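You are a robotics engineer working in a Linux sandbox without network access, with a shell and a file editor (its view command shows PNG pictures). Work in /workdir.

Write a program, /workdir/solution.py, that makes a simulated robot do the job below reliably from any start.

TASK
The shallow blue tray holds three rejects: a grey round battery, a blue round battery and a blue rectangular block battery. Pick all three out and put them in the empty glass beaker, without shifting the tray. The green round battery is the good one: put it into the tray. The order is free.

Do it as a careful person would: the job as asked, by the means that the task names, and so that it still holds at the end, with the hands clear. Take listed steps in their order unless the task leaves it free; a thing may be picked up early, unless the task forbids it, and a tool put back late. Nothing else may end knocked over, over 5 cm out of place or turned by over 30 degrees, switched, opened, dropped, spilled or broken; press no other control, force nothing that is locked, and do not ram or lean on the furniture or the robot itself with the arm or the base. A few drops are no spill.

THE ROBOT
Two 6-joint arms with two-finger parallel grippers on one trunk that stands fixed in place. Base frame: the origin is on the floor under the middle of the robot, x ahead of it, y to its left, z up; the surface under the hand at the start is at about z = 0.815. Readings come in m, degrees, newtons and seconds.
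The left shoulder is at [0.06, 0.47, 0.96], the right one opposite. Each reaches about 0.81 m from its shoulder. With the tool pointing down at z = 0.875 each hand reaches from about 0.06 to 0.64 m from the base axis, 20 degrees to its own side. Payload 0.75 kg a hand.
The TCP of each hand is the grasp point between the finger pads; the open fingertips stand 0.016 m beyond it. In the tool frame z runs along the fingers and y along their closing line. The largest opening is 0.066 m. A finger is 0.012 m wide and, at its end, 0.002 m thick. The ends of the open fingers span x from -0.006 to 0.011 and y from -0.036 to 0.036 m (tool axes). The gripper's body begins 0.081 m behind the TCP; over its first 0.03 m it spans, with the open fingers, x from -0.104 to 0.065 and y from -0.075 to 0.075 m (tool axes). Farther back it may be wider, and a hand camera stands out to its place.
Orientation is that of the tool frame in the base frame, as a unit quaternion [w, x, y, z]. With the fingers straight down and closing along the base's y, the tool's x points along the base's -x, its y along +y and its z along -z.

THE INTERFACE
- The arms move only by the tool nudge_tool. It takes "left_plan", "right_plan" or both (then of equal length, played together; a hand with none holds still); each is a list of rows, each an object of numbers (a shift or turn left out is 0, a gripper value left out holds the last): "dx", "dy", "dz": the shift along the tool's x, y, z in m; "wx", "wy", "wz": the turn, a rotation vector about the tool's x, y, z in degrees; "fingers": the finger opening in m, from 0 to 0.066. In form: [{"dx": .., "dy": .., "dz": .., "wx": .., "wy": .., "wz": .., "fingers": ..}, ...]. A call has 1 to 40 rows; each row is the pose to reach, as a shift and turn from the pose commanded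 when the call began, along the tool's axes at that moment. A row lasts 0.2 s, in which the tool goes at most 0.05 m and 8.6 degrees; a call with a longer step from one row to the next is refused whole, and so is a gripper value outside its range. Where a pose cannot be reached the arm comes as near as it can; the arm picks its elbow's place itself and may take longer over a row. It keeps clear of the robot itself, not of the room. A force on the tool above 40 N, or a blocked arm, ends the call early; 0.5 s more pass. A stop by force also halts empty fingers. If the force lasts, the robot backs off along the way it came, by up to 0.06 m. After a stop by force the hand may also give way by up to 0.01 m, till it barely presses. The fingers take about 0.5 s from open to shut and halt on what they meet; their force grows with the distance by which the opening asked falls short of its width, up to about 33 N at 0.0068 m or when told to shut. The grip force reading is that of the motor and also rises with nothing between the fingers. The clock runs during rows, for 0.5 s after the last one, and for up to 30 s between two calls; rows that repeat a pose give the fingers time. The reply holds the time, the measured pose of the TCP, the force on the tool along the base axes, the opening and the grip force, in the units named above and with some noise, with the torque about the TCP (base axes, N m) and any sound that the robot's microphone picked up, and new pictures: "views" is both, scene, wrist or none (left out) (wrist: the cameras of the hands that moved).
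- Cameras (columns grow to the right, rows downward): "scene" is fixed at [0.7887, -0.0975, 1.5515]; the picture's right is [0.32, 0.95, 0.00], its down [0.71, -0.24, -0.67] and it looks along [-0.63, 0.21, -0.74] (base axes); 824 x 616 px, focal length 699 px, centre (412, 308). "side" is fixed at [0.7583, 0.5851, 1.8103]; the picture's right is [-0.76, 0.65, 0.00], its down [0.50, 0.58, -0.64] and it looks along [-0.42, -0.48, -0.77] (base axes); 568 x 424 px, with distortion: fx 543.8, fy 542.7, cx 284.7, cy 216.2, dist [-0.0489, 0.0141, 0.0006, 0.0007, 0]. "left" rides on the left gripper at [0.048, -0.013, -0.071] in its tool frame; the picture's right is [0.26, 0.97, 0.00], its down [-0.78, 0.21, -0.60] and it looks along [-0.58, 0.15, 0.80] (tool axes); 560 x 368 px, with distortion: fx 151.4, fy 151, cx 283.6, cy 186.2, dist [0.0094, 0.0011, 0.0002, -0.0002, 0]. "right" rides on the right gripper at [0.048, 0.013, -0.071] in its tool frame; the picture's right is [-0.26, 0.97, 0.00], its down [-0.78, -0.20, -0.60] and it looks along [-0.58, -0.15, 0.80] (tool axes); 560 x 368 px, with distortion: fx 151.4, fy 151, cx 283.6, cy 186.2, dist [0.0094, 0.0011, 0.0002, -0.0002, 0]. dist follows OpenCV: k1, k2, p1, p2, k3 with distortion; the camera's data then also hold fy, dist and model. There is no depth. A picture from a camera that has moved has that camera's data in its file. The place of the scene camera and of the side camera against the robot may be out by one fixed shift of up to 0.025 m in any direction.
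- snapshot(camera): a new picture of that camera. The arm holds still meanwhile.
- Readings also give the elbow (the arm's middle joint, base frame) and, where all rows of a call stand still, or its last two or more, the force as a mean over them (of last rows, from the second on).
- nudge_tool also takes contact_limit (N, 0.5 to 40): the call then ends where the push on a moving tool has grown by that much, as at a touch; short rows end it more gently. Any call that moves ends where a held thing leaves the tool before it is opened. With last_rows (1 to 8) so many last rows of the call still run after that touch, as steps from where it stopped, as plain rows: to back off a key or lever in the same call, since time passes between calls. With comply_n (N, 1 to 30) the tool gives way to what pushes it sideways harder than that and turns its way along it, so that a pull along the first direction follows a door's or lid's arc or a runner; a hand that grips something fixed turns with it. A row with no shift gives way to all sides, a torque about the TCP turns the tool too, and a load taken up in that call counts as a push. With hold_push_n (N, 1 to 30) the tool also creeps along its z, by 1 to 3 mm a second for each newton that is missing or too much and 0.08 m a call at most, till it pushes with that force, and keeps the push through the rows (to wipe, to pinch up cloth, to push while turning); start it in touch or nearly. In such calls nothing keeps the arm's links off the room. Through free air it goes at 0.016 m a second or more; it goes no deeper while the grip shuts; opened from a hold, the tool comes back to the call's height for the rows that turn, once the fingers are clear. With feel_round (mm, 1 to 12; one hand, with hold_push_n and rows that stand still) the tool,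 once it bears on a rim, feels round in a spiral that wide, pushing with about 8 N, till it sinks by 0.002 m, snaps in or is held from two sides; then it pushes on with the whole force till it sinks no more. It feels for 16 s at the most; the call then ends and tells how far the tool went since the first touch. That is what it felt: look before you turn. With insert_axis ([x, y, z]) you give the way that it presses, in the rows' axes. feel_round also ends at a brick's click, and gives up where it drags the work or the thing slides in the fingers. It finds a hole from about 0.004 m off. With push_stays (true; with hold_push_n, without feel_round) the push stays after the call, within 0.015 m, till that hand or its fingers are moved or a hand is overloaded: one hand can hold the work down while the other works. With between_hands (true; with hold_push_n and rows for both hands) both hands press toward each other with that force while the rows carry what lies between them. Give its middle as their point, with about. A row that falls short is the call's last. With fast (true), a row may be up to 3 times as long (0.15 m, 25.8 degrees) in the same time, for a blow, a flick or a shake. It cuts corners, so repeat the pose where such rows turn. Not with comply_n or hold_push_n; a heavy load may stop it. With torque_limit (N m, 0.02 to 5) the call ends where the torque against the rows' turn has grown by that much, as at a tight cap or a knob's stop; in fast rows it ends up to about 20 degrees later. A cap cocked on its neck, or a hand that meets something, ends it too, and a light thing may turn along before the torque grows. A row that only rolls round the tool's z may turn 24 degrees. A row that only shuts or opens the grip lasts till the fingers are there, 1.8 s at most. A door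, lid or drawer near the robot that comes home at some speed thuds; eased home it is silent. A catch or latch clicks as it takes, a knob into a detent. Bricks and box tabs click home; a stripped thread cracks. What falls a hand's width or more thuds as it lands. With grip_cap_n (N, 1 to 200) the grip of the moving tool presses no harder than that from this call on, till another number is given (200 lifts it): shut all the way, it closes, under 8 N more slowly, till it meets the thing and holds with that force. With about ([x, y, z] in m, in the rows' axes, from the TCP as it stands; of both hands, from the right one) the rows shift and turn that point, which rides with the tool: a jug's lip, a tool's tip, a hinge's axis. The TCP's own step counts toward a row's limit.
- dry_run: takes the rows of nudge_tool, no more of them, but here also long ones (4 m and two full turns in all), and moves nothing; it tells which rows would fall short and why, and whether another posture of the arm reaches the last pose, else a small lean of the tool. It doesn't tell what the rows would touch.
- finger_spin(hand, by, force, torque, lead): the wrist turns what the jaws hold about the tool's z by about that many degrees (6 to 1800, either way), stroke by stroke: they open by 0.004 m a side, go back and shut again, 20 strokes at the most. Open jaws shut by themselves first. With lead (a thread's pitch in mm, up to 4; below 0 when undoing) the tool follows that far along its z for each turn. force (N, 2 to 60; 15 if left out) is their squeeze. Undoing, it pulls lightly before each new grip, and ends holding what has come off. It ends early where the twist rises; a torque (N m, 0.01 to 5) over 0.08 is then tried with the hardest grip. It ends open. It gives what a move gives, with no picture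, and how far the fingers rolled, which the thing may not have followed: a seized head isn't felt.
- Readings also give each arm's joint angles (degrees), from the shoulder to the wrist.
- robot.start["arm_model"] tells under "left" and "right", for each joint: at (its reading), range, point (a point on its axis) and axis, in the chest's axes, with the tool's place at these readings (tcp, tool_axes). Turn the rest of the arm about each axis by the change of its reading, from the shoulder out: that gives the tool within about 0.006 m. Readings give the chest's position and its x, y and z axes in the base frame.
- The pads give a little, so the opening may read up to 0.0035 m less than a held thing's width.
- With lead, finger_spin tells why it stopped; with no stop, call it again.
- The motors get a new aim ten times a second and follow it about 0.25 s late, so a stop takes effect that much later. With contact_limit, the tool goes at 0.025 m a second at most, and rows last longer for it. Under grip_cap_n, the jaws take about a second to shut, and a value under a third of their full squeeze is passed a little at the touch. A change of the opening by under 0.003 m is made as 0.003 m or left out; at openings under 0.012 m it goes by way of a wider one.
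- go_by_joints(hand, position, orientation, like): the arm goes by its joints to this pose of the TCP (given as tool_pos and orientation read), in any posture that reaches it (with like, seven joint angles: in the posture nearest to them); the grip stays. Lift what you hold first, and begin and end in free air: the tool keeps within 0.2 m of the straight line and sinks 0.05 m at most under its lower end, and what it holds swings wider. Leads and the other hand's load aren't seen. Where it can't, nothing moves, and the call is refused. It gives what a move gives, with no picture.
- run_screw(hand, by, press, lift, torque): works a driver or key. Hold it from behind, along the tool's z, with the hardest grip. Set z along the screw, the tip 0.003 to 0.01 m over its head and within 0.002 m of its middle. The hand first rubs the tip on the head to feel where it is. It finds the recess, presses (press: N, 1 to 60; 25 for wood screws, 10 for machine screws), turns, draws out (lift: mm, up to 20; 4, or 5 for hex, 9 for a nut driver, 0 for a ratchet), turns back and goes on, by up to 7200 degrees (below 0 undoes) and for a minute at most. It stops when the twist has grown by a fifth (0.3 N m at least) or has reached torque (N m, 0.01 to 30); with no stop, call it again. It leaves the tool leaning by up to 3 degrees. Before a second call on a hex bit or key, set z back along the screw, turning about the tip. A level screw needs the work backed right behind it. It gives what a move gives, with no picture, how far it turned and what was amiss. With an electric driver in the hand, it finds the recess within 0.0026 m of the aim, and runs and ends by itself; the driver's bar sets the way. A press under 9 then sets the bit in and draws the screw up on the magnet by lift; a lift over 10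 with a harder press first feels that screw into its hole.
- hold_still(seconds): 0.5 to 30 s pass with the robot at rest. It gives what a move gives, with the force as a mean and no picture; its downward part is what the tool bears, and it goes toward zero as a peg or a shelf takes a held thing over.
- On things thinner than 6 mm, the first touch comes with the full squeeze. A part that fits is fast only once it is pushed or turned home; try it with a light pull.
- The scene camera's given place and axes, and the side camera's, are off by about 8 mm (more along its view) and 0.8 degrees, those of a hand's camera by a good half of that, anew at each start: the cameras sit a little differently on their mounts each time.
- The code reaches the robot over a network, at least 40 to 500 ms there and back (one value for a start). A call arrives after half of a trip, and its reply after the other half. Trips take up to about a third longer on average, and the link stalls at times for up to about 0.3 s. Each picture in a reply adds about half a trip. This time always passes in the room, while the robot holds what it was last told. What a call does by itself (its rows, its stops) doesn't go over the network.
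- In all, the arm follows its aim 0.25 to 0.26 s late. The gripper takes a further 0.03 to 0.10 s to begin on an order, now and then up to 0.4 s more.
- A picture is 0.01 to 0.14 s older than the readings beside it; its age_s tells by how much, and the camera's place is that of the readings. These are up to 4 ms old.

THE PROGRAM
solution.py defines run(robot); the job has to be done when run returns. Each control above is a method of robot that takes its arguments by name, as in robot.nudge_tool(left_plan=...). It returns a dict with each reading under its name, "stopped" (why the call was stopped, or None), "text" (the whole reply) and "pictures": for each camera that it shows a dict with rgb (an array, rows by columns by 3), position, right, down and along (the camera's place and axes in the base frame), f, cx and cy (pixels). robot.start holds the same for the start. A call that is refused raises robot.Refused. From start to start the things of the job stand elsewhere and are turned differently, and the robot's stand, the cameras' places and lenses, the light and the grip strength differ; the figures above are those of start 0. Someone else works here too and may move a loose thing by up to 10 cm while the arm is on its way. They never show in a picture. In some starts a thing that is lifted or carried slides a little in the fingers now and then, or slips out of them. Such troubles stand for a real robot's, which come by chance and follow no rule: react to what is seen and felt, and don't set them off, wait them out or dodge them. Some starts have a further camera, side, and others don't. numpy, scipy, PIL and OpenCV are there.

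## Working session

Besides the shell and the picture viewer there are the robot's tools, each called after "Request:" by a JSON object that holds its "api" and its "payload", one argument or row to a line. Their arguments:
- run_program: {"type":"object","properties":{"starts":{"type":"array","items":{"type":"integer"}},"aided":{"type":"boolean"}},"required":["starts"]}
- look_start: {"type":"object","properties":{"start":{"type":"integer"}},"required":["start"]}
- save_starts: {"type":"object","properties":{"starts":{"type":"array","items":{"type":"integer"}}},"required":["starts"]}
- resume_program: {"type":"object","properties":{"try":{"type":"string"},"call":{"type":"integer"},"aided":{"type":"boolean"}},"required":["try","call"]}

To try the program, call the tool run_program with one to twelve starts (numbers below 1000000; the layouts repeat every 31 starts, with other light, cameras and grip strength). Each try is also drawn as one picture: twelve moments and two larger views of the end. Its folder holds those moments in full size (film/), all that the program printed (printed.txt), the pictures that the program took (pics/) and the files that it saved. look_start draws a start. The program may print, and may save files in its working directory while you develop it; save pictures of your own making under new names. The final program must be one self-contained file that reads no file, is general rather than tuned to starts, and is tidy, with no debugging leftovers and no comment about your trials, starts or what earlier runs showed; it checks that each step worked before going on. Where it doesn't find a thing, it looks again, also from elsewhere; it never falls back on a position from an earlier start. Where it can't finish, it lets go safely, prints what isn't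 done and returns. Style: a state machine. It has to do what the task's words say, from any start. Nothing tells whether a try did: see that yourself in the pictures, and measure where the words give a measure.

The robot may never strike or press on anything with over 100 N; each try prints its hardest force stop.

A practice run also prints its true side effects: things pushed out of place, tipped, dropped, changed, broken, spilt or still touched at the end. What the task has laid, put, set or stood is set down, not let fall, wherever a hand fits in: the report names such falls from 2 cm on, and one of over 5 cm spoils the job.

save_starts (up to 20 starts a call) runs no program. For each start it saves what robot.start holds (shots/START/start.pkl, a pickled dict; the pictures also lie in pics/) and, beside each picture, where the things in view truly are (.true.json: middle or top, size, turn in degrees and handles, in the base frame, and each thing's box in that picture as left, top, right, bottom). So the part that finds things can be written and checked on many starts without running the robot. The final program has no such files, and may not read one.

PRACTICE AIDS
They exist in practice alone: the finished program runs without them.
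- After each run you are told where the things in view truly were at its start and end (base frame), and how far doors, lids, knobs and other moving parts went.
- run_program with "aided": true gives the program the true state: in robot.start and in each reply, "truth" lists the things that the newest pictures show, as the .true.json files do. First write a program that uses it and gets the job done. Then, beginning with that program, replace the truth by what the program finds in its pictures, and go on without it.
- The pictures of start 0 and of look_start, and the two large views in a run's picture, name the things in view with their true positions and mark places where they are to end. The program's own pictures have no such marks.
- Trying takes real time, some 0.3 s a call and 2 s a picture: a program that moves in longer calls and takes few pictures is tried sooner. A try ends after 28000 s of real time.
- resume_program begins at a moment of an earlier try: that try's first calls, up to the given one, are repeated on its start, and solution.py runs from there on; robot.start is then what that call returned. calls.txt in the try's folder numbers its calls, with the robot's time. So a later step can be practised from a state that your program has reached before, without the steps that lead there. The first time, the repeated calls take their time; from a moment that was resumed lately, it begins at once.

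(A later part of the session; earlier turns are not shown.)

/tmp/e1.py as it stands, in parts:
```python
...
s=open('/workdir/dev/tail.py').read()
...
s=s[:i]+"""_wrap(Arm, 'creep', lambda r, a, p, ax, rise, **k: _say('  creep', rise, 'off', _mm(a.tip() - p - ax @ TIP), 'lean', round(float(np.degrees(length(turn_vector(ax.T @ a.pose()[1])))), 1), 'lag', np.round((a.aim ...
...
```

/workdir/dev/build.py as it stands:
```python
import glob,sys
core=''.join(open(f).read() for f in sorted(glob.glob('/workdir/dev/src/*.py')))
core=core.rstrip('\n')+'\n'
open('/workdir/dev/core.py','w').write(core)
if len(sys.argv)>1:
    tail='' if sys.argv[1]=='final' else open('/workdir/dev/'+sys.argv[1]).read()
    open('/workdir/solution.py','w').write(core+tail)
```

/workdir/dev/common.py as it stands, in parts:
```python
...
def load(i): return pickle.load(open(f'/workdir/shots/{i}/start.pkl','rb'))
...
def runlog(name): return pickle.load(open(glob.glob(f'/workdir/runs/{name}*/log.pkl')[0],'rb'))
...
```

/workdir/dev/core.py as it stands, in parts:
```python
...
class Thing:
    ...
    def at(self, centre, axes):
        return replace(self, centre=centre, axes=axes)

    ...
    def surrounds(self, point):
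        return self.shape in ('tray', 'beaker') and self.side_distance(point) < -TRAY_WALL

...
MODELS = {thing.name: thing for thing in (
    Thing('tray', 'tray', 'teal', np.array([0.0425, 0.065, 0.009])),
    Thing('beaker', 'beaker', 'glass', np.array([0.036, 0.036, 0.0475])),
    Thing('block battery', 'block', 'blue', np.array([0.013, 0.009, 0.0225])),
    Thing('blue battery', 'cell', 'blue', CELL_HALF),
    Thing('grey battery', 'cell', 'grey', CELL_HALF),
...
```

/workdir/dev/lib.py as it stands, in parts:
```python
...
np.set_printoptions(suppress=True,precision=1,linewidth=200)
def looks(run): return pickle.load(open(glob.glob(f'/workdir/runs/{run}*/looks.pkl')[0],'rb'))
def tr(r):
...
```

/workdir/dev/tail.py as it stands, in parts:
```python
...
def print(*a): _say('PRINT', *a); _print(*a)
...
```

View /workdir/out/a.jpg

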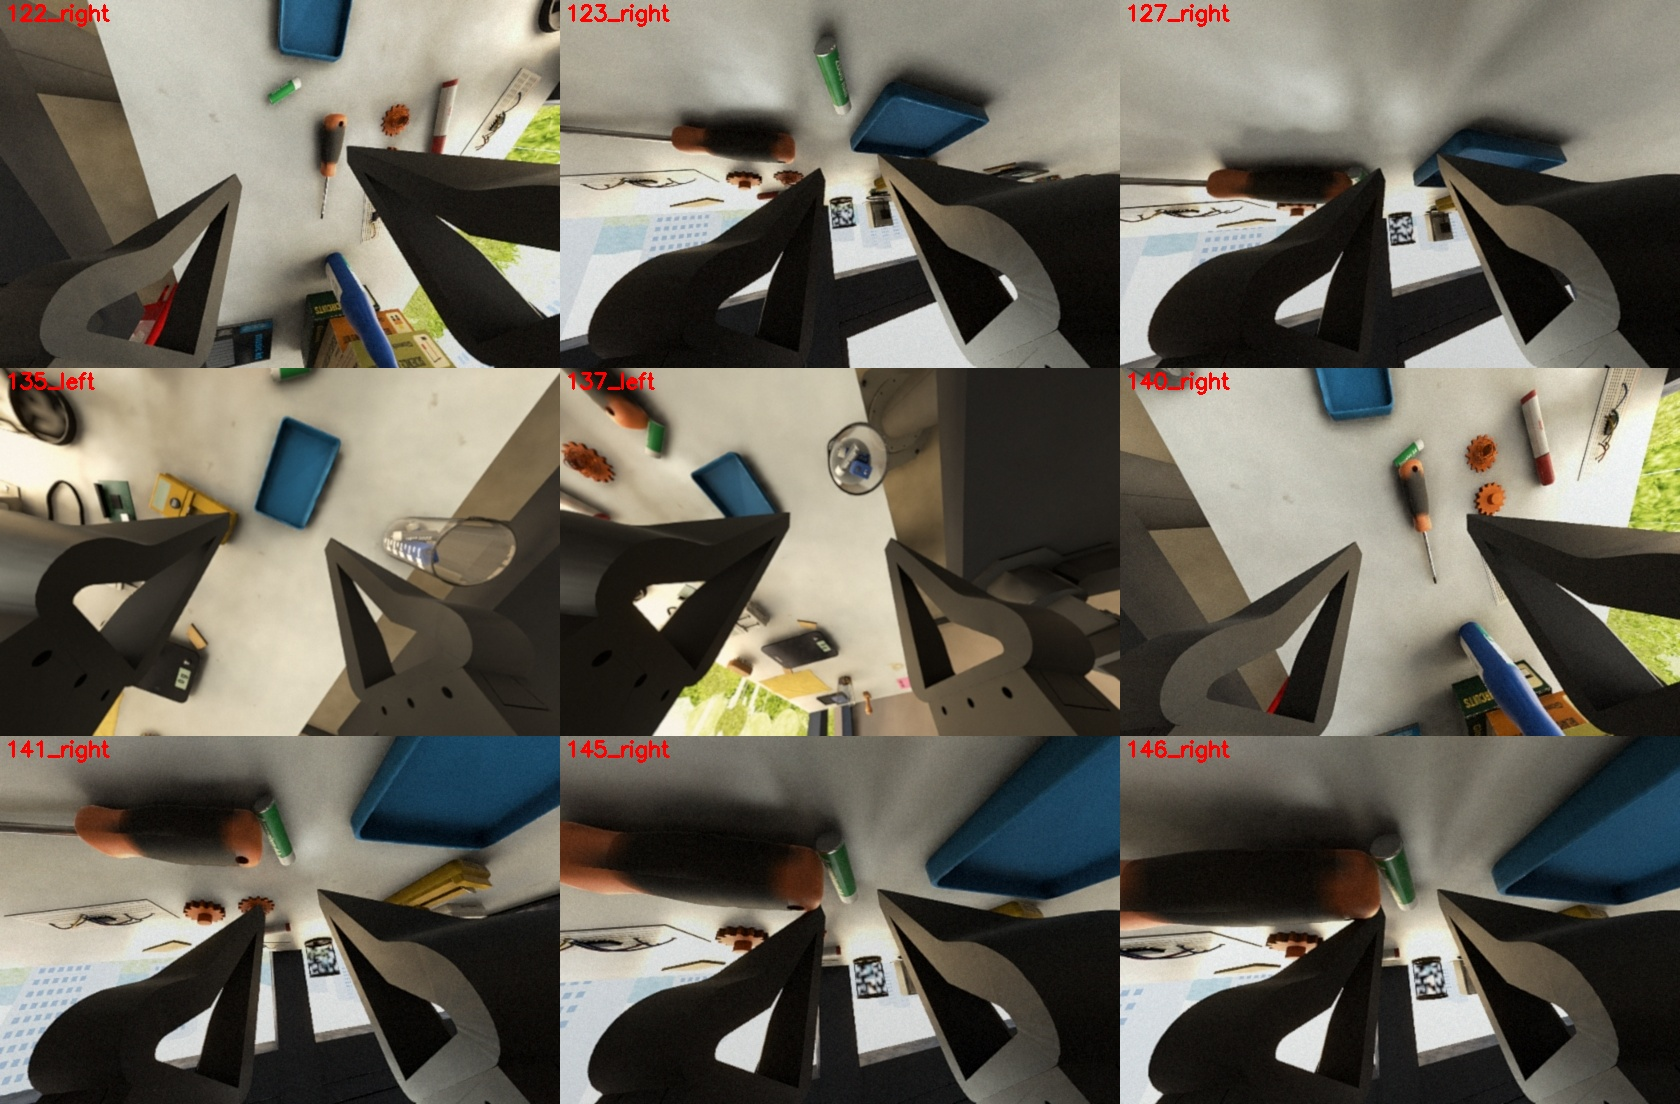

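View /workdir/out/b.jpg

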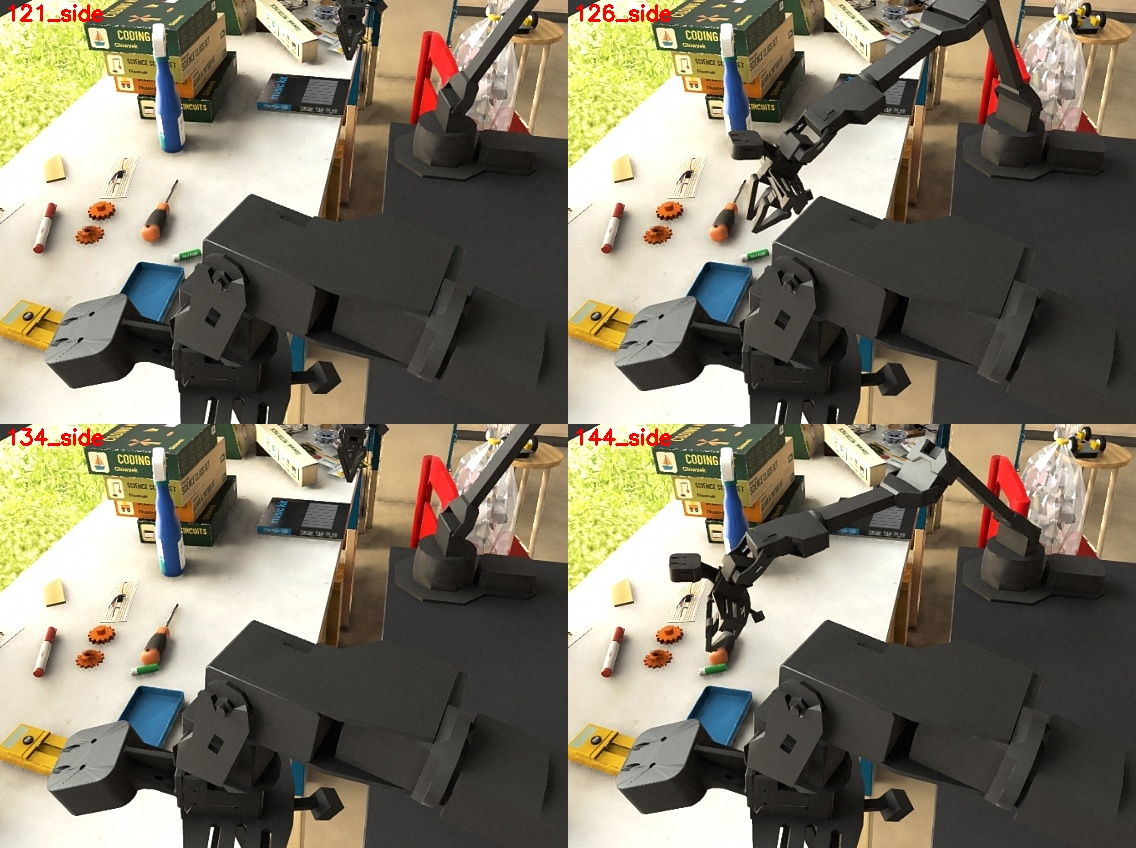

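```bash
cd /workdir/dev; cp /workdir/solution.py final_033.py; python build.py tail.py; cat rep.py; cat t30.py; cat ed.py; cat common.py
```

```text
# short report of runs: python rep.py 011
import sys,glob,re,pickle,numpy as np
np.set_printoptions(suppress=True,precision=0,linewidth=200)
def tr(r):
    t=r.get('truth') or []; t=t.get('things',t) if isinstance(t,dict) else t
    return [x for x in t if 'centre' in x]
for d in sorted(sum((glob.glob(f'/workdir/runs/{a}*') for a in sys.argv[1:]),[]),key=lambda d:(d.split('_')[0],int(d.split('start')[1]))):
    try: log=pickle.load(open(d+'/log.pkl','rb'))
    except Exception as e: print(d,'no log'); continue
    T=open(d+'/trace.txt').read().split('\n')
    out=[]
    for name,short in (('battery tray','tray'),('lab beaker','beaker')):
        last=None
        for i,(n,r,k) in enumerate(log):
            c=[np.array(x['centre'])*1000 for x in tr(r) if x['name']==name]
            if c:
                if last is not None and np.linalg.norm(c[0]-last)>(0.5 if short=='tray' else 2.5): out.append(f'{short}@{i}{c[0]-last}')
                last=c[0]
    plans=[re.sub(r'.*APPROACH (\w)\w+ (\w+).*cost ([\d.]+) lean (\d+) roll (-?\d+).*',r'\1:\2 \3/\4/\5',l) for l in T if 'CHOOSE -> APPROACH' in l]
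    drops=[re.sub(r'.*cost ([\d.]+) lean (\d+) roll (-?\d+).*',r'\1/\2',l) for l in T if 'CARRY -> RELEASE' in l]
    held=[l.split('BEAK ')[1].replace(' ','/') for l in T if 'BEAK' in l and float(l.split()[2])>0.35 and int(l.split()[3])>20]
    stops=[l.split(']')[0][1:]+':'+l.split()[3] for l in T if 'STUCK' in l]
    stops+=['restate@'+l.split(']')[0][1:] for l in T[8:] if '  restate' in l]+['settled@'+l.split(']')[0][1:]+':'+l.split()[2] for l in T if 'settled' in l and not -1.2<float(l.split()[2])<2.2]
    print(d.split('/')[-1],len(log),'|',', '.join(plans),'| drops',*drops)
    if out or held or stops: print('     ',*out,*(['beak']+held if held else []),*(['stops']+stops if stops else []))
    for l in T:
        if 'PRINT' in l and 'Done: the three' not in l: print('      ',l[:150].replace('PRINT ',''))
from lib import *
import json,os
run=sys.argv[1]; tx,ty=map(float,sys.argv[2:4])
ims=[]
for f in sorted(glob.glob(f'/workdir/runs/{run}/pics/*_scene.png'))+[]:
    j=json.load(open(f[:-4]+'.json')); j['rgb']=cv2.imread(f)[:,:,::-1]
    v=C.fixed_view(j); t=C.MODELS['tray'].at(np.array([tx,ty,0.824]),np.eye(3))
    t,s=C.relocate(v,t,0.03); t,sk,sh=C.refine(v,t,np.zeros(3))
    print(os.path.basename(f),t.centre*1000,round(np.degrees(np.arctan2(t.axes[1,0],t.axes[0,0])),1),round(sh,2))
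    ims.append(label(crop(v,[tx-0.04,ty,0.824],r=80,s=2),os.path.basename(f)[:3]))
while len(ims)%5: ims.append(ims[0]*0)
cv2.imwrite('/workdir/out/a.jpg',np.vstack([np.hstack(ims[i:i+5]) for i in range(0,len(ims),5)]))
def sub(path, old, new, count=1):
    p='/workdir/dev/'+path; s=open(p).read()
    assert s.count(old)>=1, ('missing', old[:60])
    assert count!=1 or s.count(old)==1, ('ambiguous', old[:60])
    open(p,'w').write(s.replace(old,new))
def between(path, a, b, new):
    p='/workdir/dev/'+path; s=open(p).read()
    i=s.index(a); j=s.index(b,i) if b else len(s)
    open(p,'w').write(s[:i]+new+s[j:])
import pickle, json, glob, sys, numpy as np, cv2
from scipy.spatial.transform import Rotation as Rot
def load(i): return pickle.load(open(f'/workdir/shots/{i}/start.pkl','rb'))
def truth(i,c): return json.load(open(f'/workdir/shots/{i}/pics/000_{c}.true.json'))['things']
def q2R(q): return Rot.from_quat([q[1],q[2],q[3],q[0]]).as_matrix()
def camR(p): 
    R=np.array([p['right'],p['down'],p['along']],float).T
    u,_,vt=np.linalg.svd(R); return u@vt
def K(p): return np.array([[p['f'],0,p['cx']],[0,p.get('fy',p['f']),p['cy']],[0,0,1.]])
def proj(p,X,R=None,t=None):
    R=camR(p) if R is None else R; t=np.array(p['position']) if t is None else t
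    Xc=(np.asarray(X,float).reshape(-1,3)-t)@R
    return cv2.projectPoints(Xc,np.zeros(3),np.zeros(3),K(p),np.array(p.get('dist',np.zeros(5)),float))[0].reshape(-1,2)
def runlog(name): return pickle.load(open(glob.glob(f'/workdir/runs/{name}*/log.pkl')[0],'rb'))
def sheet(ims,n,path,s=1.0):
    ims=[cv2.resize(i,None,fx=s,fy=s,interpolation=cv2.INTER_CUBIC if s>1 else cv2.INTER_AREA) if s!=1 else i for i in ims]
    H=max(i.shape[0] for i in ims); W=max(i.shape[1] for i in ims)
    ims=[cv2.copyMakeBorder(i,0,H-i.shape[0],0,W-i.shape[1],cv2.BORDER_CONSTANT) for i in ims]
    while len(ims)%n: ims.append(ims[0]*0)
    cv2.imwrite(path,np.vstack([np.hstack(ims[k:k+n]) for k in range(0,len(ims),n)]))
def bgr(p,label=None):
    im=p['rgb'][:,:,::-1].copy()
    if label is not None: cv2.putText(im,str(label),(5,20),0,0.6,(0,255,255),2)
    return im
```

Request:
{"api": "run_program", "payload": {
  "starts": [148,151,153],
  "aided": true
}}

```text
start 148: the program ran to its end; ended at 280 s after 126 calls; force stops 0; side effects: none; picture: runs/034_start148/film.png
truly, at the start (base frame, m): block battery middle [0.549, 0.037, 0.843], turned 0.0 degrees; lab beaker middle [0.338, 0.063, 0.862], turned 178.0 degrees; rechargeable battery middle [0.54, -0.034, 0.826], turned 0.0 degrees; rechargeable battery middle [0.54, -0.002, 0.826], turned 0.0 degrees; rechargeable battery middle [0.41, -0.272, 0.822], turned -73.0 degrees; battery tray top [0.54, 0.0, 0.818], turned -90.0 degrees; battery tray middle [0.54, 0.0, 0.824], turned -90.0 degrees; cross screwdriver middle [0.6, -0.23, 0.83], turned -84.0 degrees
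truly, at the end (base frame, m): block battery middle [0.329, 0.065, 0.843], turned -89.0 degrees; lab beaker middle [0.34, 0.063, 0.862], turned 176.0 degrees; rechargeable battery middle [0.355, 0.079, 0.844], turned 165.0 degrees; rechargeable battery middle [0.36, 0.061, 0.844], turned -161.0 degrees; rechargeable battery middle [0.533, 0.005, 0.826], turned -134.0 degrees; battery tray top [0.54, 0.0, 0.818], turned -90.0 degrees; kitchen scale tare button middle [0.614, 0.415, 0.834], slid to -0.0 (shut 0.0, open 0.002); spray bottle trigger middle [0.69, -0.523, 1.04], turned to -0.0 degrees (shut 0.0, open 20.0); plywood offcut middle [0.62, 0.36, 0.818], turned -40.0 degrees; spray bottle middle [0.677, -0.489, 0.95], turned 110.0 degrees
truly, parts that move: kitchen scale tare button slides from 0 (shut) to 2 (open) mm: -0 at the start, -0 to -0 on the way, -0 at the end; spray bottle trigger turns from 0 (shut) to 20 (open) degrees: -0 at the start, -0 to -0 on the way, -0 at the end; test key slides from 0 (shut) to 2 (open) mm: -0 at the start, -0 to -0 on the way, -0 at the end; charger switch turns from -12 (shut) to 12 (open) degrees: -12 at the start, -12 to -12 on the way, -12 at the end; tester spring contact slides from 0 (shut) to 4 (open) mm: -0 at the start, -0 to -0 on the way, -0 at the end; right spring contact slides from 0 (shut) to 4 (open) mm: -0 at the start, -0 to -0 on the way, -0 at the end
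Done: the three rejects are in the beaker and the green battery is in the tray.

start 151: the program ran to its end; ended at 250 s after 130 calls; force stops 0; side effects: none; picture: runs/034_start151/film.png
truly, at the start (base frame, m): block battery middle [0.549, 0.087, 0.843], turned 0.0 degrees; lab beaker middle [0.344, 0.074, 0.862], turned 133.0 degrees; rechargeable battery middle [0.54, 0.016, 0.826], turned 0.0 degrees; rechargeable battery middle [0.54, 0.048, 0.826], turned 0.0 degrees; rechargeable battery middle [0.51, -0.055, 0.822], turned 34.0 degrees; battery tray top [0.54, 0.05, 0.818], turned -90.0 degrees; battery tray middle [0.54, 0.05, 0.824], turned -90.0 degrees; cross screwdriver middle [0.6, -0.18, 0.83], turned -84.0 degrees
truly, at the end (base frame, m): block battery middle [0.336, 0.084, 0.843], turned -54.0 degrees; lab beaker middle [0.344, 0.069, 0.862], turned 132.0 degrees; rechargeable battery middle [0.341, 0.056, 0.844], turned 144.0 degrees; rechargeable battery middle [0.537, 0.03, 0.826], turned 48.0 degrees; battery tray top [0.54, 0.048, 0.818], turned -90.0 degrees; spray bottle trigger middle [0.69, -0.473, 1.04], turned to -0.0 degrees (shut 0.0, open 20.0); music kit middle [0.409, -0.734, 0.827], turned -90.0 degrees; kitchen scale tare button middle [0.614, 0.465, 0.834], slid to -0.0 (shut 0.0, open 0.002); spray bottle middle [0.677, -0.439, 0.95], turned 110.0 degrees; plywood offcut middle [0.62, 0.41, 0.818], turned -40.0 degrees
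truly, parts that move: kitchen scale tare button slides from 0 (shut) to 2 (open) mm: -0 at the start, -0 to -0 on the way, -0 at the end; spray bottle trigger turns from 0 (shut) to 20 (open) degrees: -0 at the start, -0 to -0 on the way, -0 at the end; tester spring contact slides from 0 (shut) to 4 (open) mm: -0 at the start, -0 to -0 on the way, -0 at the end; test key slides from 0 (shut) to 2 (open) mm: -0 at the start, -0 to -0 on the way, -0 at the end; right spring contact slides from 0 (shut) to 4 (open) mm: -0 at the start, -0 to -0 on the way, -0 at the end; left spring contact slides from 0 (shut) to 4 (open) mm: -0 at the start, -0 to -0 on the way, -0 at the end; charger switch turns from -12 (shut) to 12 (open) degrees: -12 at the start, -12 to -12 on the way, -12 at the end
Done: the three rejects are in the beaker and the green battery is in the tray.

start 153: the program ran to its end; ended at 272 s after 147 calls; force stops 1, the hardest at 40 N; side effects: none; picture: runs/034_start153/film.png
truly, at the start (base frame, m): block battery middle [0.499, 0.087, 0.843], turned 0.0 degrees; lab beaker middle [0.282, 0.152, 0.862], turned 75.0 degrees; rechargeable battery middle [0.49, 0.016, 0.826], turned 0.0 degrees; rechargeable battery middle [0.49, 0.048, 0.826], turned 0.0 degrees; rechargeable battery middle [0.421, -0.053, 0.822], turned 33.0 degrees; battery tray top [0.49, 0.05, 0.818], turned -90.0 degrees; battery tray middle [0.49, 0.05, 0.824], turned -90.0 degrees; tester spring contact middle [0.571, 0.157, 0.841], slid to -0.0 (shut 0.0, open 0.004); cross screwdriver middle [0.55, -0.18, 0.83], turned -84.0 degrees; battery tester middle [0.62, 0.15, 0.829], turned -98.0 degrees; test key middle [0.642, 0.147, 0.844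], slid to -0.0 (shut 0.0, open 0.002); plywood offcut middle [0.57, 0.41, 0.818], turned -40.0 degrees
truly, at the end (base frame, m): block battery middle [0.278, 0.169, 0.843], turned -28.0 degrees; lab beaker middle [0.281, 0.155, 0.862], turned 75.0 degrees; rechargeable battery middle [0.477, 0.034, 0.826], turned 44.0 degrees; battery tray top [0.49, 0.05, 0.818], turned -90.0 degrees; spray bottle trigger middle [0.64, -0.473, 1.04], turned to -0.0 degrees (shut 0.0, open 20.0); kitchen scale tare button middle [0.564, 0.465, 0.834], slid to -0.0 (shut 0.0, open 0.002); spray bottle middle [0.627, -0.439, 0.95], turned 110.0 degrees; plywood offcut middle [0.57, 0.41, 0.818], turned -40.0 degrees; music kit middle [0.359, -0.734, 0.827], turned -90.0 degrees
truly, parts that move: tester spring contact slides from 0 (shut) to 4 (open) mm: -0 at the start, -0 to -0 on the way, -0 at the end; test key slides from 0 (shut) to 2 (open) mm: -0 at the start, -0 to -0 on the way, -0 at the end; kitchen scale tare button slides from 0 (shut) to 2 (open) mm: -0 at the start, -0 to -0 on the way, -0 at the end; spray bottle trigger turns from 0 (shut) to 20 (open) degrees: -0 at the start, -0 to -0 on the way, -0 at the end; charger switch turns from -12 (shut) to 12 (open) degrees: -12 at the start, -12 to -12 on the way, -12 at the end; right spring contact slides from 0 (shut) to 4 (open) mm: -0 at the start, -0 to -0 on the way, -0 at the end; left spring contact slides from 0 (shut) to 4 (open) mm: -0 at the start, -0 to -0 on the way, -0 at the end
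Setback: grasp was cut short: stopped in row 3 (left hand): the force on the tool passed its limit at 40 N (the readings are from after the stop); the commanded pose is now the measured one
Done: the three rejects are in the beaker and the green battery is in the tray.
```

```bash
cd /workdir/dev; python rep.py 034; grep -n -B22 -A14 "force on the tool" /workdir/runs/034_start153/trace.txt | cut -c1-190; python t30.py 033_start148 0.54 0.0
```

```text
034_start148 127 | l:block 3.4/36/0, l:blue 4.4/36/-5, r:grey 5.2/30/0, r:green 2.7/30/0 | drops 0.5/10 0.8/0 1.9/20 0.2/30
      tray@48[0. 1. 0.] tray@75[ 0. -1.  0.] stops restate@53
034_start151 131 | l:block 2.4/24/0, l:blue 3.0/30/0, l:grey 3.7/30/-5, r:green 3.6/36/0 | drops 0.5/10 1.0/0 0.9/10 0.3/36
      tray@54[ 0. -1.  0.] tray@80[ 0. -1.  0.] beaker@39[ 0. -3.  0.] stops 115:3.7
034_start153 148 | l:block 1.9/12/0, l:blue 2.2/12/0, l:grey 2.7/24/0, r:green 1.8/24/0 | drops 0.8/0 1.2/0 1.2/0 0.5/23
      beaker@43[-1.  3.  0.] stops 128:4.1 restate@63
       [61] Setback: grasp was cut short: stopped in row 3 (left hand): the force on the tool passed its limit at 40 N (the readings are from after the
85-[48]   accept blue battery 0.83 True armskew [-3.2  0.4  2.2]
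86-[50] == APPROACH -> GRASP left blue battery t 89 w 0.0269  
87-[51]   creep 0.028 off [ 1.7 -0.9 26.1] lean 0.8 lag [ 0.14 -0.42 -0.24  0.08 -0.36 -0.07] [1 1 1 1 0 0]
88-[51]   refine tray [487.7  42.1 824. ] -3.7 moved [0.4 0.3] skew [ 0.2 -0.  -0. ] share 0.97
89-[51]   refine tray [487.7  42.1 824. ] -3.7 moved [0.4 0.3] skew [ 0.2 -0.  -0. ] share 0.97
90-[51]   refine tray [487.7  42.1 824. ] -3.7 moved [0.4 0.3] skew [ 0.2 -0.  -0. ] share 0.97
91-[51]   accept tray 1.0 True armskew [-3.1  0.4  2.2]
92-[51]   refine blue battery [486.4  40.6 825.5] -3.4 moved [-1.8 -0.1] skew [-0. -0. -0.] share 0.52
93-[51]   accept blue battery 0.82 True armskew [-3.1  0.4  2.2]
94-[52]   creep 0.012 off [ 1.4 -2.3 12.1] lean 1.0 lag [ 0.13 -0.3  -0.45 -0.05 -0.15  0.04] [1 1 1 0 0 0]
95-[52]   refine tray [487.5  41.8 824. ] -3.7 moved [-0.1 -0.3] skew [0.1 0.  0. ] share 0.99
96-[52]   refine tray [487.5  41.8 824. ] -3.7 moved [-0.1 -0.3] skew [0.1 0.  0. ] share 0.99
97-[52]   refine tray [487.5  41.8 824. ] -3.7 moved [-0.1 -0.3] skew [0.1 0.  0. ] share 0.99
98-[52]   accept tray 1.0 True armskew [-3.   0.4  2.3]
99-[52]   refine blue battery [486.4  43.7 825.5] 2.6 moved [-1.9  3.4] skew [ 0. -0.  0.] share 0.39
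100-[52]   accept blue battery 0.82 True armskew [-3.   0.4  2.3]
101-[53]   line_up False off [ 2.3 -2.5 11.3] lag [ 0.07 -0.35 -0.44  0.13  0.45 -0.15] [1 1 1 0 1 1]
102-[53]   line_up True off [ 2.3 -2.5 11.3] lag [ 0.07 -0.35 -0.44  0.13  0.45 -0.15] [1 1 1 0 1 1]
103-[57]   sink left -1.8 off [-0.4  0.9 -1.8] lag [-2.2  -0.35] 
104-[58]   lift lag [ 0.06 -2.01  0.    0.1  -0.56  0.07] (np.float64(0.0008408002201764084), 0.004363323129985824) [-0.7  1.3 -0.5]
105-[58]   sink left -0.9 off [-0.7  1.3 -0.5] lag [-2.01 -0.44] 
106-[58]   settled -0.5
107:[61] PRINT Setback: grasp was cut short: stopped in row 3 (left hand): the force on the tool passed its limit at 40 N (the readings are from after the stop); the commanded pose is now th
108-[63]   restate left [ 0.06 -0.37 -1.25 -0.06  0.54  0.24]
109-[63] == RECOVER -> SURVEY left blue battery t 109 w 0.0126  
110-[64]   travel left [ 280.  423. 1085.] miss [-2.1 -0.5  5.5] lag [ 0.32 -1.23  0.17 -0.11 -0.01  0.35] [1 0 1 0 1 1]
111-[67]   travel left [480. 101. 987.] miss [ 0.5 -1.   4. ] lag [-0.03 -2.25  0.67 -0.26 -0.67  0.24] [0 0 1 0 0 1]
112-[67]   refine tray [485.3  42.2 824. ] -3.0 moved [-2.1 -1.5] skew [-2.  -0.4  0.9] share 1.0
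113-[67]   accept tray 0.59 True armskew [-5.  -0.   3.2]
114-[67]   refine grey battery [482.3  10.1 825.5] -1.4 moved [-1.  -0.1] skew [-0.  0. -0.] share 0.85
115-[67]   accept grey battery 0.95 True armskew [-5.  -0.   3.2]
116-[69]   travel left [ 330.  122. 1027.] miss [ 1.7 -0.8 -1.7] lag [-0.24 -2.77  0.4   0.13 -0.05  0.29] [0 0 1 1 1 1]
117-[69]   refine beaker [277.4 150.3 862.5] -0.0 moved [-0.1  1.5] skew [6.8 0.  0.1] share 0.9
118-[69]   accept beaker 0.92 True armskew [1.8 0.  3.2]
119-[69] == SURVEY -> CARRY left blue battery t 128 w 0.0126  
120-[70]   travel left [279. 148. 969.] miss [ 0.2 -0.5  4.6] lag [-0.04  0.05  0.15  0.   -0.43 -0.27] [0 1 1 1 0 0]
121-[70]   refine beaker [277.8 148.4 862.5] -0.0 moved [0.4 0.6] skew [-0.7  0.   0. ] share 0.95
000_scene.png [512.6   7.7 824. ] 0.1 0.48
011_scene.png [512.5   7.7 824. ] 0.1 0.48
021_scene.png [512.6   7.7 824. ] 0.1 0.48
056_scene.png [512.7   7.7 824. ] 0.1 0.49
089_scene.png [512.8   7.4 824. ] 0.0 0.48
107_scene.png [512.8   5.5 824. ] -0.2 0.48
116_scene.png [512.8   5.5 824. ] -0.2 0.49
150_scene.png [512.    1.4 824. ] 1.0 0.49
155_scene.png [512.1   1.4 824. ] 1.0 0.49
```

View /workdir/out/a.jpg

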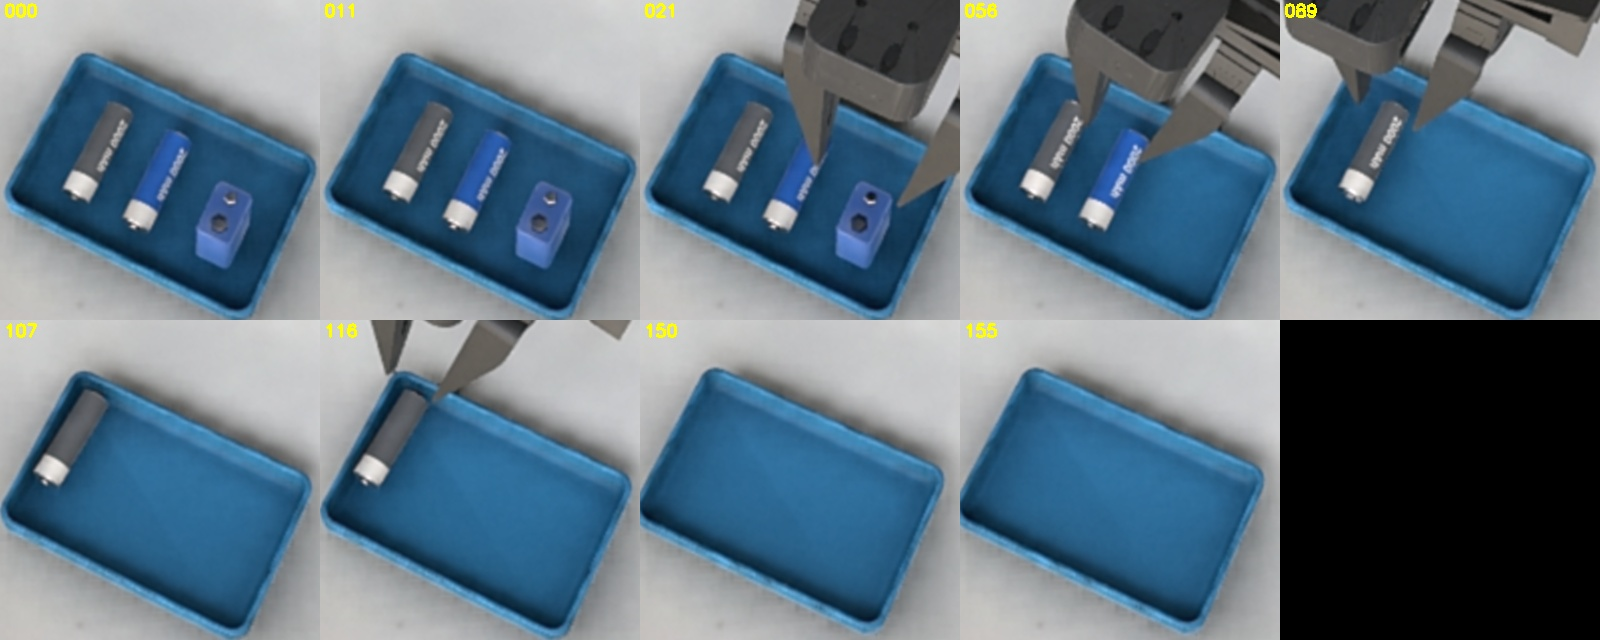

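```bash
cd /workdir/dev; python - <<'EOF'
from lib import *
log=runlog('034_start153')
for i in range(44,66):
    n,r,k=log[i]
    if n=='snapshot': continue
    print(i,n,np.array(r['left_tool_pos'])*1000,'F',np.array(r['left_wrist_force']),'T',r['left_torque'],r['left_grip_width'],np.array(r['left_joint angles']),(r['stopped'] or '')[:30])
print()
# distribution of force magnitudes per run
for d in sorted(glob.glob('/workdir/runs/03[124]_*')):
    log=pickle.load(open(d+'/log.pkl','rb'))
    F=np.array([[np.linalg.norm(r[h+'_wrist_force']) for h in ('left','right')] for n,r,k in log if 'left_wrist_force' in r])
    print(d[-12:],F.max(0),np.percentile(F,90,axis=0),end=' | ')
EOF
grep -n "" /workdir/runs/033_start153/calls.txt | sed -n 1,3p
```

```text
44 nudge_tool [283.6 142.3 912.3] F [  6.4 -11.7  -3.4] T [0.2, 0.05, -0.01] 0.0245 [56.4 18.2  0.  94.7 -1.4 75.6 16.9] 
45 nudge_tool [284.1 142.5 915.1] F [ 3.2 -3.9 -8. ] T [-0.33, -0.3, -0.01] 0.0245 [56.3 17.7  0.  94.7 -1.3 75.7 16.7] 
46 nudge_tool [283.6 142.5 994.1] F [-0.9  0.8 -9.8] T [-0.28, -0.35, 0.01] 0.0245 [56.3 13.4  0.  85.5 -1.3 89.  16.4] 
47 nudge_tool [ 312.   110.9 1027.6] F [-13.1  18.9  -8.9] T [-0.4, -0.18, 0.0] 0.0656 [ 55.9  21.9   0.   66.3  -2.2 100.   -4. ] 
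48 nudge_tool [484.2  40.8 896.4] F [-2.9  2.4  3.8] T [0.3, 0.33, 0.09] 0.0269 [48.5 50.2  0.  42.8 -9.8 77.1 45.8] 
51 nudge_tool [488.4  39.2 868.5] F [-6.   6.8  4.2] T [0.29, 0.34, 0.06] 0.0269 [ 48.4  52.8   0.   43.1 -10.2  74.6  46.4] 
52 nudge_tool [488.8  38.  854.4] F [-7.1  6.9  3.3] T [0.38, 0.2, 0.08] 0.0269 [48.3 54.2  0.  43.2 -9.9 73.5 46.7] 
53 nudge_tool [489.7  40.9 853.6] F [ 1.1 -2.2  3.3] T [-0.11, -0.17, -0.02] 0.0269 [48.1 54.2  0.  43.2 -9.9 73.8 46.3] 
54 nudge_tool [487.8  43.4 846.3] F [-21.6  22.4  -0.9] T [-0.25, -0.29, 0.0] 0.0269 [48.1 54.8  0.  43.3 -9.9 74.3 46.6] 
55 nudge_tool [487.5  43.9 845.2] F [-10.3  10.7   2.8] T [0.18, 0.09, 0.06] 0.0269 [48.  55.   0.  43.3 -9.9 74.4 46.5] 
56 nudge_tool [487.6  43.9 844.9] F [-8.2  9.   3.5] T [0.31, 0.24, 0.06] 0.0269 [48.  55.   0.  43.3 -9.9 74.4 46.5] 
57 nudge_tool [487.3  44.  840.4] F [-23.6  26.4  -0.6] T [-0.28, -0.21, -0.04] 0.0269 [48.  55.5  0.  43.2 -9.8 74.3 46.6] 
58 nudge_tool [487.1  44.3 841.7] F [-14.9  15.8  -5.2] T [-0.3, -0.26, -0.03] 0.0269 [48.  55.5  0.  42.9 -9.9 74.8 46.5] 
59 nudge_tool [487.1  43.9 841.9] F [ 6.6 -8.3  0.1] T [0.31, 0.16, 0.11] 0.0126 [48.  55.5  0.  42.8 -9.6 74.7 46.5] 
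60 nudge_tool [487.3  44.2 843.2] F [-10.7  12.9  -6.8] T [-0.34, -0.24, -0.03] 0.0126 [48.  55.4  0.  42.7 -9.6 74.9 46.5] 
61 nudge_tool [487.8  44.3 844.8] F [-19.7  21.   -2.6] T [-0.3, -0.23, -0.05] 0.0126 [48.  55.2  0.  42.8 -9.8 74.8 46.5] stopped in row 3 (left hand): 
62 nudge_tool [ 437.4   95.9 1003.7] F [ 0.9 -0.8 -8.3] T [-0.21, -0.29, -0.03] 0.0126 [48.4 32.2  0.  54.5 -9.7 87.3 45.1] 
63 go_by_joints [ 433.   100.3 1023.6] F [-16.2  19.8 -10.2] T [-0.27, -0.26, 0.01] 0.0126 [48.4 32.1  0.  50.8 -9.6 92.2 44.4] 
64 nudge_tool [ 277.9  422.5 1093.5] F [12.5 -4.   6.5] T [0.02, -0.29, 0.05] 0.0126 [ 12.4 -27.6   0.  110.    0.   94.2  12.3] 

031_start124 [33.7 12.2] [29.2  5. ] | 031_start125 [32.5 33.3] [ 2.2 26. ] | 031_start126 [36.5 31.9] [28.9 23.7] | 031_start127 [23.7 32.6] [ 1.6 24.3] | 031_start128 [22.5 36.6] [ 1.8 30.2] | 031_start129 [36.7 31.2] [29.1  6. ] | 031_start130 [38.5 26.6] [27.7  5.5] | 031_start131 [33.9 30.1] [24.6  9.4] | 031_start132 [31.3 13.3] [26.7  2.4] | 031_start133 [30.8 38. ] [12.9 29.9] | 031_start134 [24.1 36.6] [ 1.8 27.5] | 031_start135 [36.5 29.1] [27.4  6.2] | 032_start136 [32.9 32.1] [13.3 24.3] | 032_start137 [35.6 34.9] [23.7 26.4] | 032_start138 [25.9 34.4] [ 8.5 28.5] | 032_start139 [27.3 29.6] [ 8.1 21.9] | 032_start140 [30.5 26.8] [26.7  5. ] | 032_start141 [28.5 36. ] [20.1 25.2] | 032_start142 [34.  36.9] [24.8 12.3] | 032_start143 [34.7 25. ] [27.1  9.6] | 032_start144 [33.1 23. ] [26.7  4.4] | 032_start145 [31.4 33.1] [13.7 27.2] | 032_start146 [30.5 34.4] [25.9 19.9] | 032_start147 [31.6 34.9] [21.3 15.4] | 034_start148 [27.6 31.5] [21.4 22.3] | 034_start151 [30.8 32.7] [22.9 11.2] | 034_start153 [35.4 29. ] [25.  13.2] | 1:1 1.0 s go_by_joints
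2:2 4.6 s nudge_tool
3:3 4.7 s snapshot
```

```bash
cd /workdir/runs/033_start151/pics; python -c "
import cv2,numpy as np
n=['166_right','167_right','178_left']
ims=[cv2.putText(cv2.imread(k+'.png'),k,(5,20),0,0.7,(0,0,255),2) for k in n]
cv2.imwrite('/workdir/out/a.jpg',np.hstack(ims))
"; cd /workdir/dev; cat tail_lay.py | head -60
```

```text
# ======== dev logging (not in the final program)
import pickle as _pk, time as _tm, traceback as _tb
_LOG, _TXT = [], []
class _Spy:
    def __init__(s, r): s._r = r; s.start = r.start; s.Refused = r.Refused; _LOG.append(('start', r.start, None)); s.t = 0
    def __getattr__(s, n):
        f = getattr(s._r, n)
        def call(**k):
            r = f(**k); s.t = r.get('t', s.t); _LOG.append((n, r, {a: b for a, b in k.items() if not a.endswith('plan')})); return r
        return call
def _say(*a): _TXT.append(f'[{len(_LOG)-1}] ' + ' '.join(map(str, a)))
def _mm(v): return np.round(np.asarray(v) * 1000, 1)
def _wrap(owner, name, after):
    f = getattr(owner, name) if not isinstance(owner, dict) else owner[name]
    def g(*a, **k):
        r = f(*a, **k); after(r, *a, **k); return r
    if isinstance(owner, dict): owner[name] = g
    else: setattr(owner, name, g)
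def _yaw(t): return round(float(np.degrees(np.arctan2(t.axes[1, 0], t.axes[0, 0]))), 1)
def _truth(name):
    for _, r, _k in _LOG[::-1]:
        t = r.get('truth')
        if t:
            t = t.get('things', t) if isinstance(t, dict) else t
            return [x for x in t if 'centre' in x and name in x['name']]
    return []
for _s in State:
    if _s is not State.DONE:
        _wrap(Job, _s.name.lower(), lambda r, j, _s=_s: _say('==', _s.name, '->', r.name, j.arm.name, j.battery, 't', round(j.robot.t), 'w', j.arm.opening,
              '' if _s.name not in ('CHOOSE', 'CARRY') or not j.plan else f'cost {j.plan.cost:.1f} lean {np.degrees(np.arccos(-j.plan.axes[2,2])):.0f} roll {np.degrees(np.arcsin(j.plan.axes[2,1])):.0f}',
              '' if _s.name not in ('GRASP', 'RELEASE', 'VERIFY') else [(x['name'][:7], x['centre']) for n in ('tray', 'beaker') for x in _truth(n)]))
_wrap(globals(), 'refine', lambda r, v, t, sp: _say('  refine', t.name, _mm(r[0].centre), _yaw(r[0]), 'moved', _mm(r[0].centre - t.centre)[:2], 'skew', np.round(r[1] * [1000, 57.3, 57.3], 1), 'share', round(r[2], 2)))
_wrap(Job, 'accept', lambda r, j, v, t, sc, l: _say('  accept', t.name, round(float(sc), 2), r, 'armskew', np.round(j.arm.skew * [1000, 57.3, 57.3], 1)))
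_wrap(globals(), 'calibrate_mount', lambda r, p, h: _say('  mount', h, _mm(r[0] - nominal_mount(h)[0]), round(r[2], 2)))
_wrap(Arm, 'creep', lambda r, a, p, ax, rise, **k: _say('  creep', rise, 'off', _mm(a.tip() - p - ax @ TIP), 'lean', round(float(np.degrees(length(turn_vector(ax.T @ a.pose()[1])))), 1), 'lag', np.round((a.aim - a.q) / DEG, 2), a.rising))
_LAST = []
_wrap(Arm, 'line_up', lambda r, a, p, ax: (_LAST.append(p + ax @ TIP), _say('  line_up', r, 'off', _mm(a.tip() - p - ax @ TIP), 'lag', np.round((a.aim - a.q) / DEG, 2), a.rising)))
_wrap(Arm, 'sink', lambda r, a, h: _say('  sink left', _mm(r), 'off', _mm(a.tip() - _LAST[-1]) if _LAST else None, 'lag', np.round(a.lag[:, 1] / DEG, 2), 'STUCK' if r > 0.0016 else ''))
_wrap(Arm, 'travel', lambda r, a, p, ax, **k: _say('  travel', a.name, _mm(p).round(), 'miss', _mm(a.pose()[0] - p), 'lag', np.round((a.aim - a.q) / DEG, 2), a.rising))
_wrap(Arm, 'lift_off', lambda r, a: _say('  lift lag', np.round((a.aim - a.q) / DEG, 2)))
_wrap(Arm, 'restate', lambda r, a, aim: _say('  restate', a.name, np.round((a.aim - a.q) / DEG, 2)))
_LOOKS = []
_wrap(Job, 'view', lambda r, j: _LOOKS.append((len(_LOG) - 1, j.arm.name, j.arm.mount, j.arm.skew.copy(), j.arm.pose(), j.arm.opening,
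      {n: (t.centre, t.axes) for n, t in j.world.items()}, None if j.arm.held is None else (j.arm.held.name, j.arm.held.centre, j.arm.held.axes))))
_print = print
def print(*a): _say('PRINT', *a); _print(*a)
_run = run
def run(robot):
    np.set_printoptions(suppress=True, linewidth=200)
    spy = _Spy(robot)
    try: _run(spy)
    except Exception: print(_tb.format_exc())
    open('trace.txt', 'w').write('\n'.join(_TXT) + '\n'); _pk.dump(_LOG, open('log.pkl', 'wb')); _pk.dump(_LOOKS, open('looks.pkl', 'wb'))
# lay the grey cell on the table, look all round, and stop
def _choose(j):
    j.to_do = ['grey battery']
    if getattr(j, 'laid', False):
        for p in [j.spot, *(j.world['tray'].centre + SWEEP)]: j.look_at(np.r_[p[:2], TABLE + 0.014])
```

View /workdir/out/a.jpg

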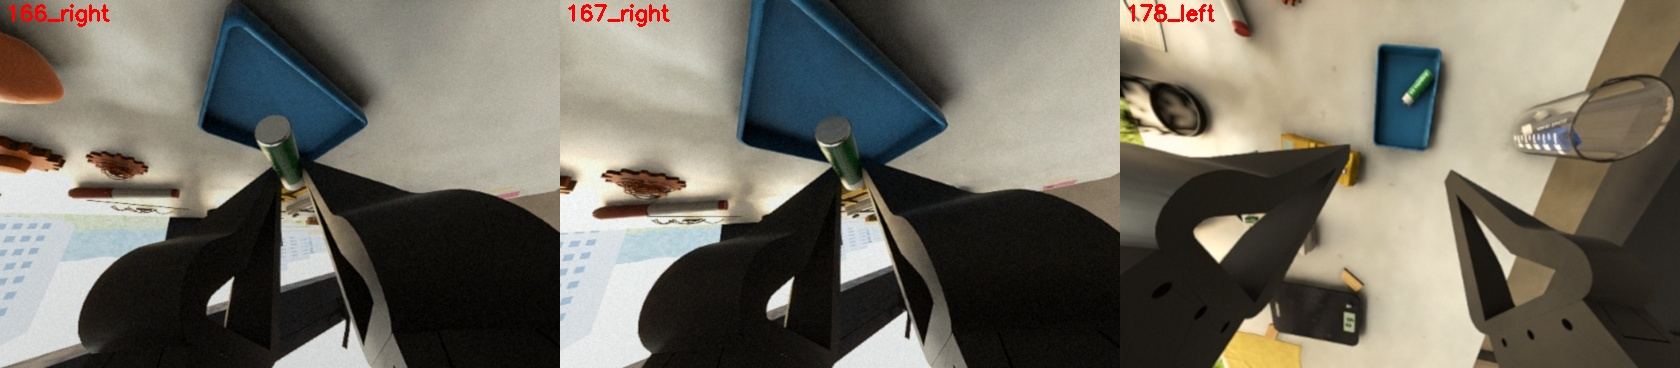

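```bash
cd /workdir/dev; cat > t34.py <<'EOF'
# views in which a battery outside the tray was found
from lib import *
import os
from multiprocessing import Pool
def one(d):
    out=[]
    try: Ls=pickle.load(open(d+'/looks.pkl','rb')); log=pickle.load(open(d+'/log.pkl','rb'))
    except Exception: return out
    for a,b in zip(Ls,Ls[1:]):
        for name in C.BATTERIES:
            if name in b[6] and name not in a[6] and 'tray' in b[6] and a[7] is None and a[4][0][2]>0.95:
                tray=C.MODELS['tray'].at(*b[6]['tray']); t=C.MODELS[name].at(*b[6][name])
                if tray.surrounds(t.centre): continue
                pic=log[a[0]][1].get('pictures',{}).get(a[1])
                if pic is None: continue
                k=Ls.index(b) if False else [i for i,x in enumerate(Ls) if x is b][0]
                nxt=Ls[k+1][6].get(name) if k+1<len(Ls) else None
                out.append(dict(run=d.split('/')[-1],name=name,pic=pic,L=a,world=b[6],shift=None if nxt is None else nxt[0]-t.centre))
    return out
ds=[d for d in sorted(glob.glob('/workdir/runs/0*')) if int(d.split('/')[-1][:3])>=16]
with Pool(2) as p: S=sum(p.map(one,ds),[])
pickle.dump(S,open('t34.pkl','wb'))
sh=np.array([s['shift'][:2] for s in S if s['shift'] is not None])*1000
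print(len(S),sum(s['name']==C.GOOD for s in S),np.percentile(np.linalg.norm(sh,axis=1),[50,80,95,100]))
EOF
python t34.py
```

```text
148 97 [ 4.2 10.7 17.7 20.9]
```

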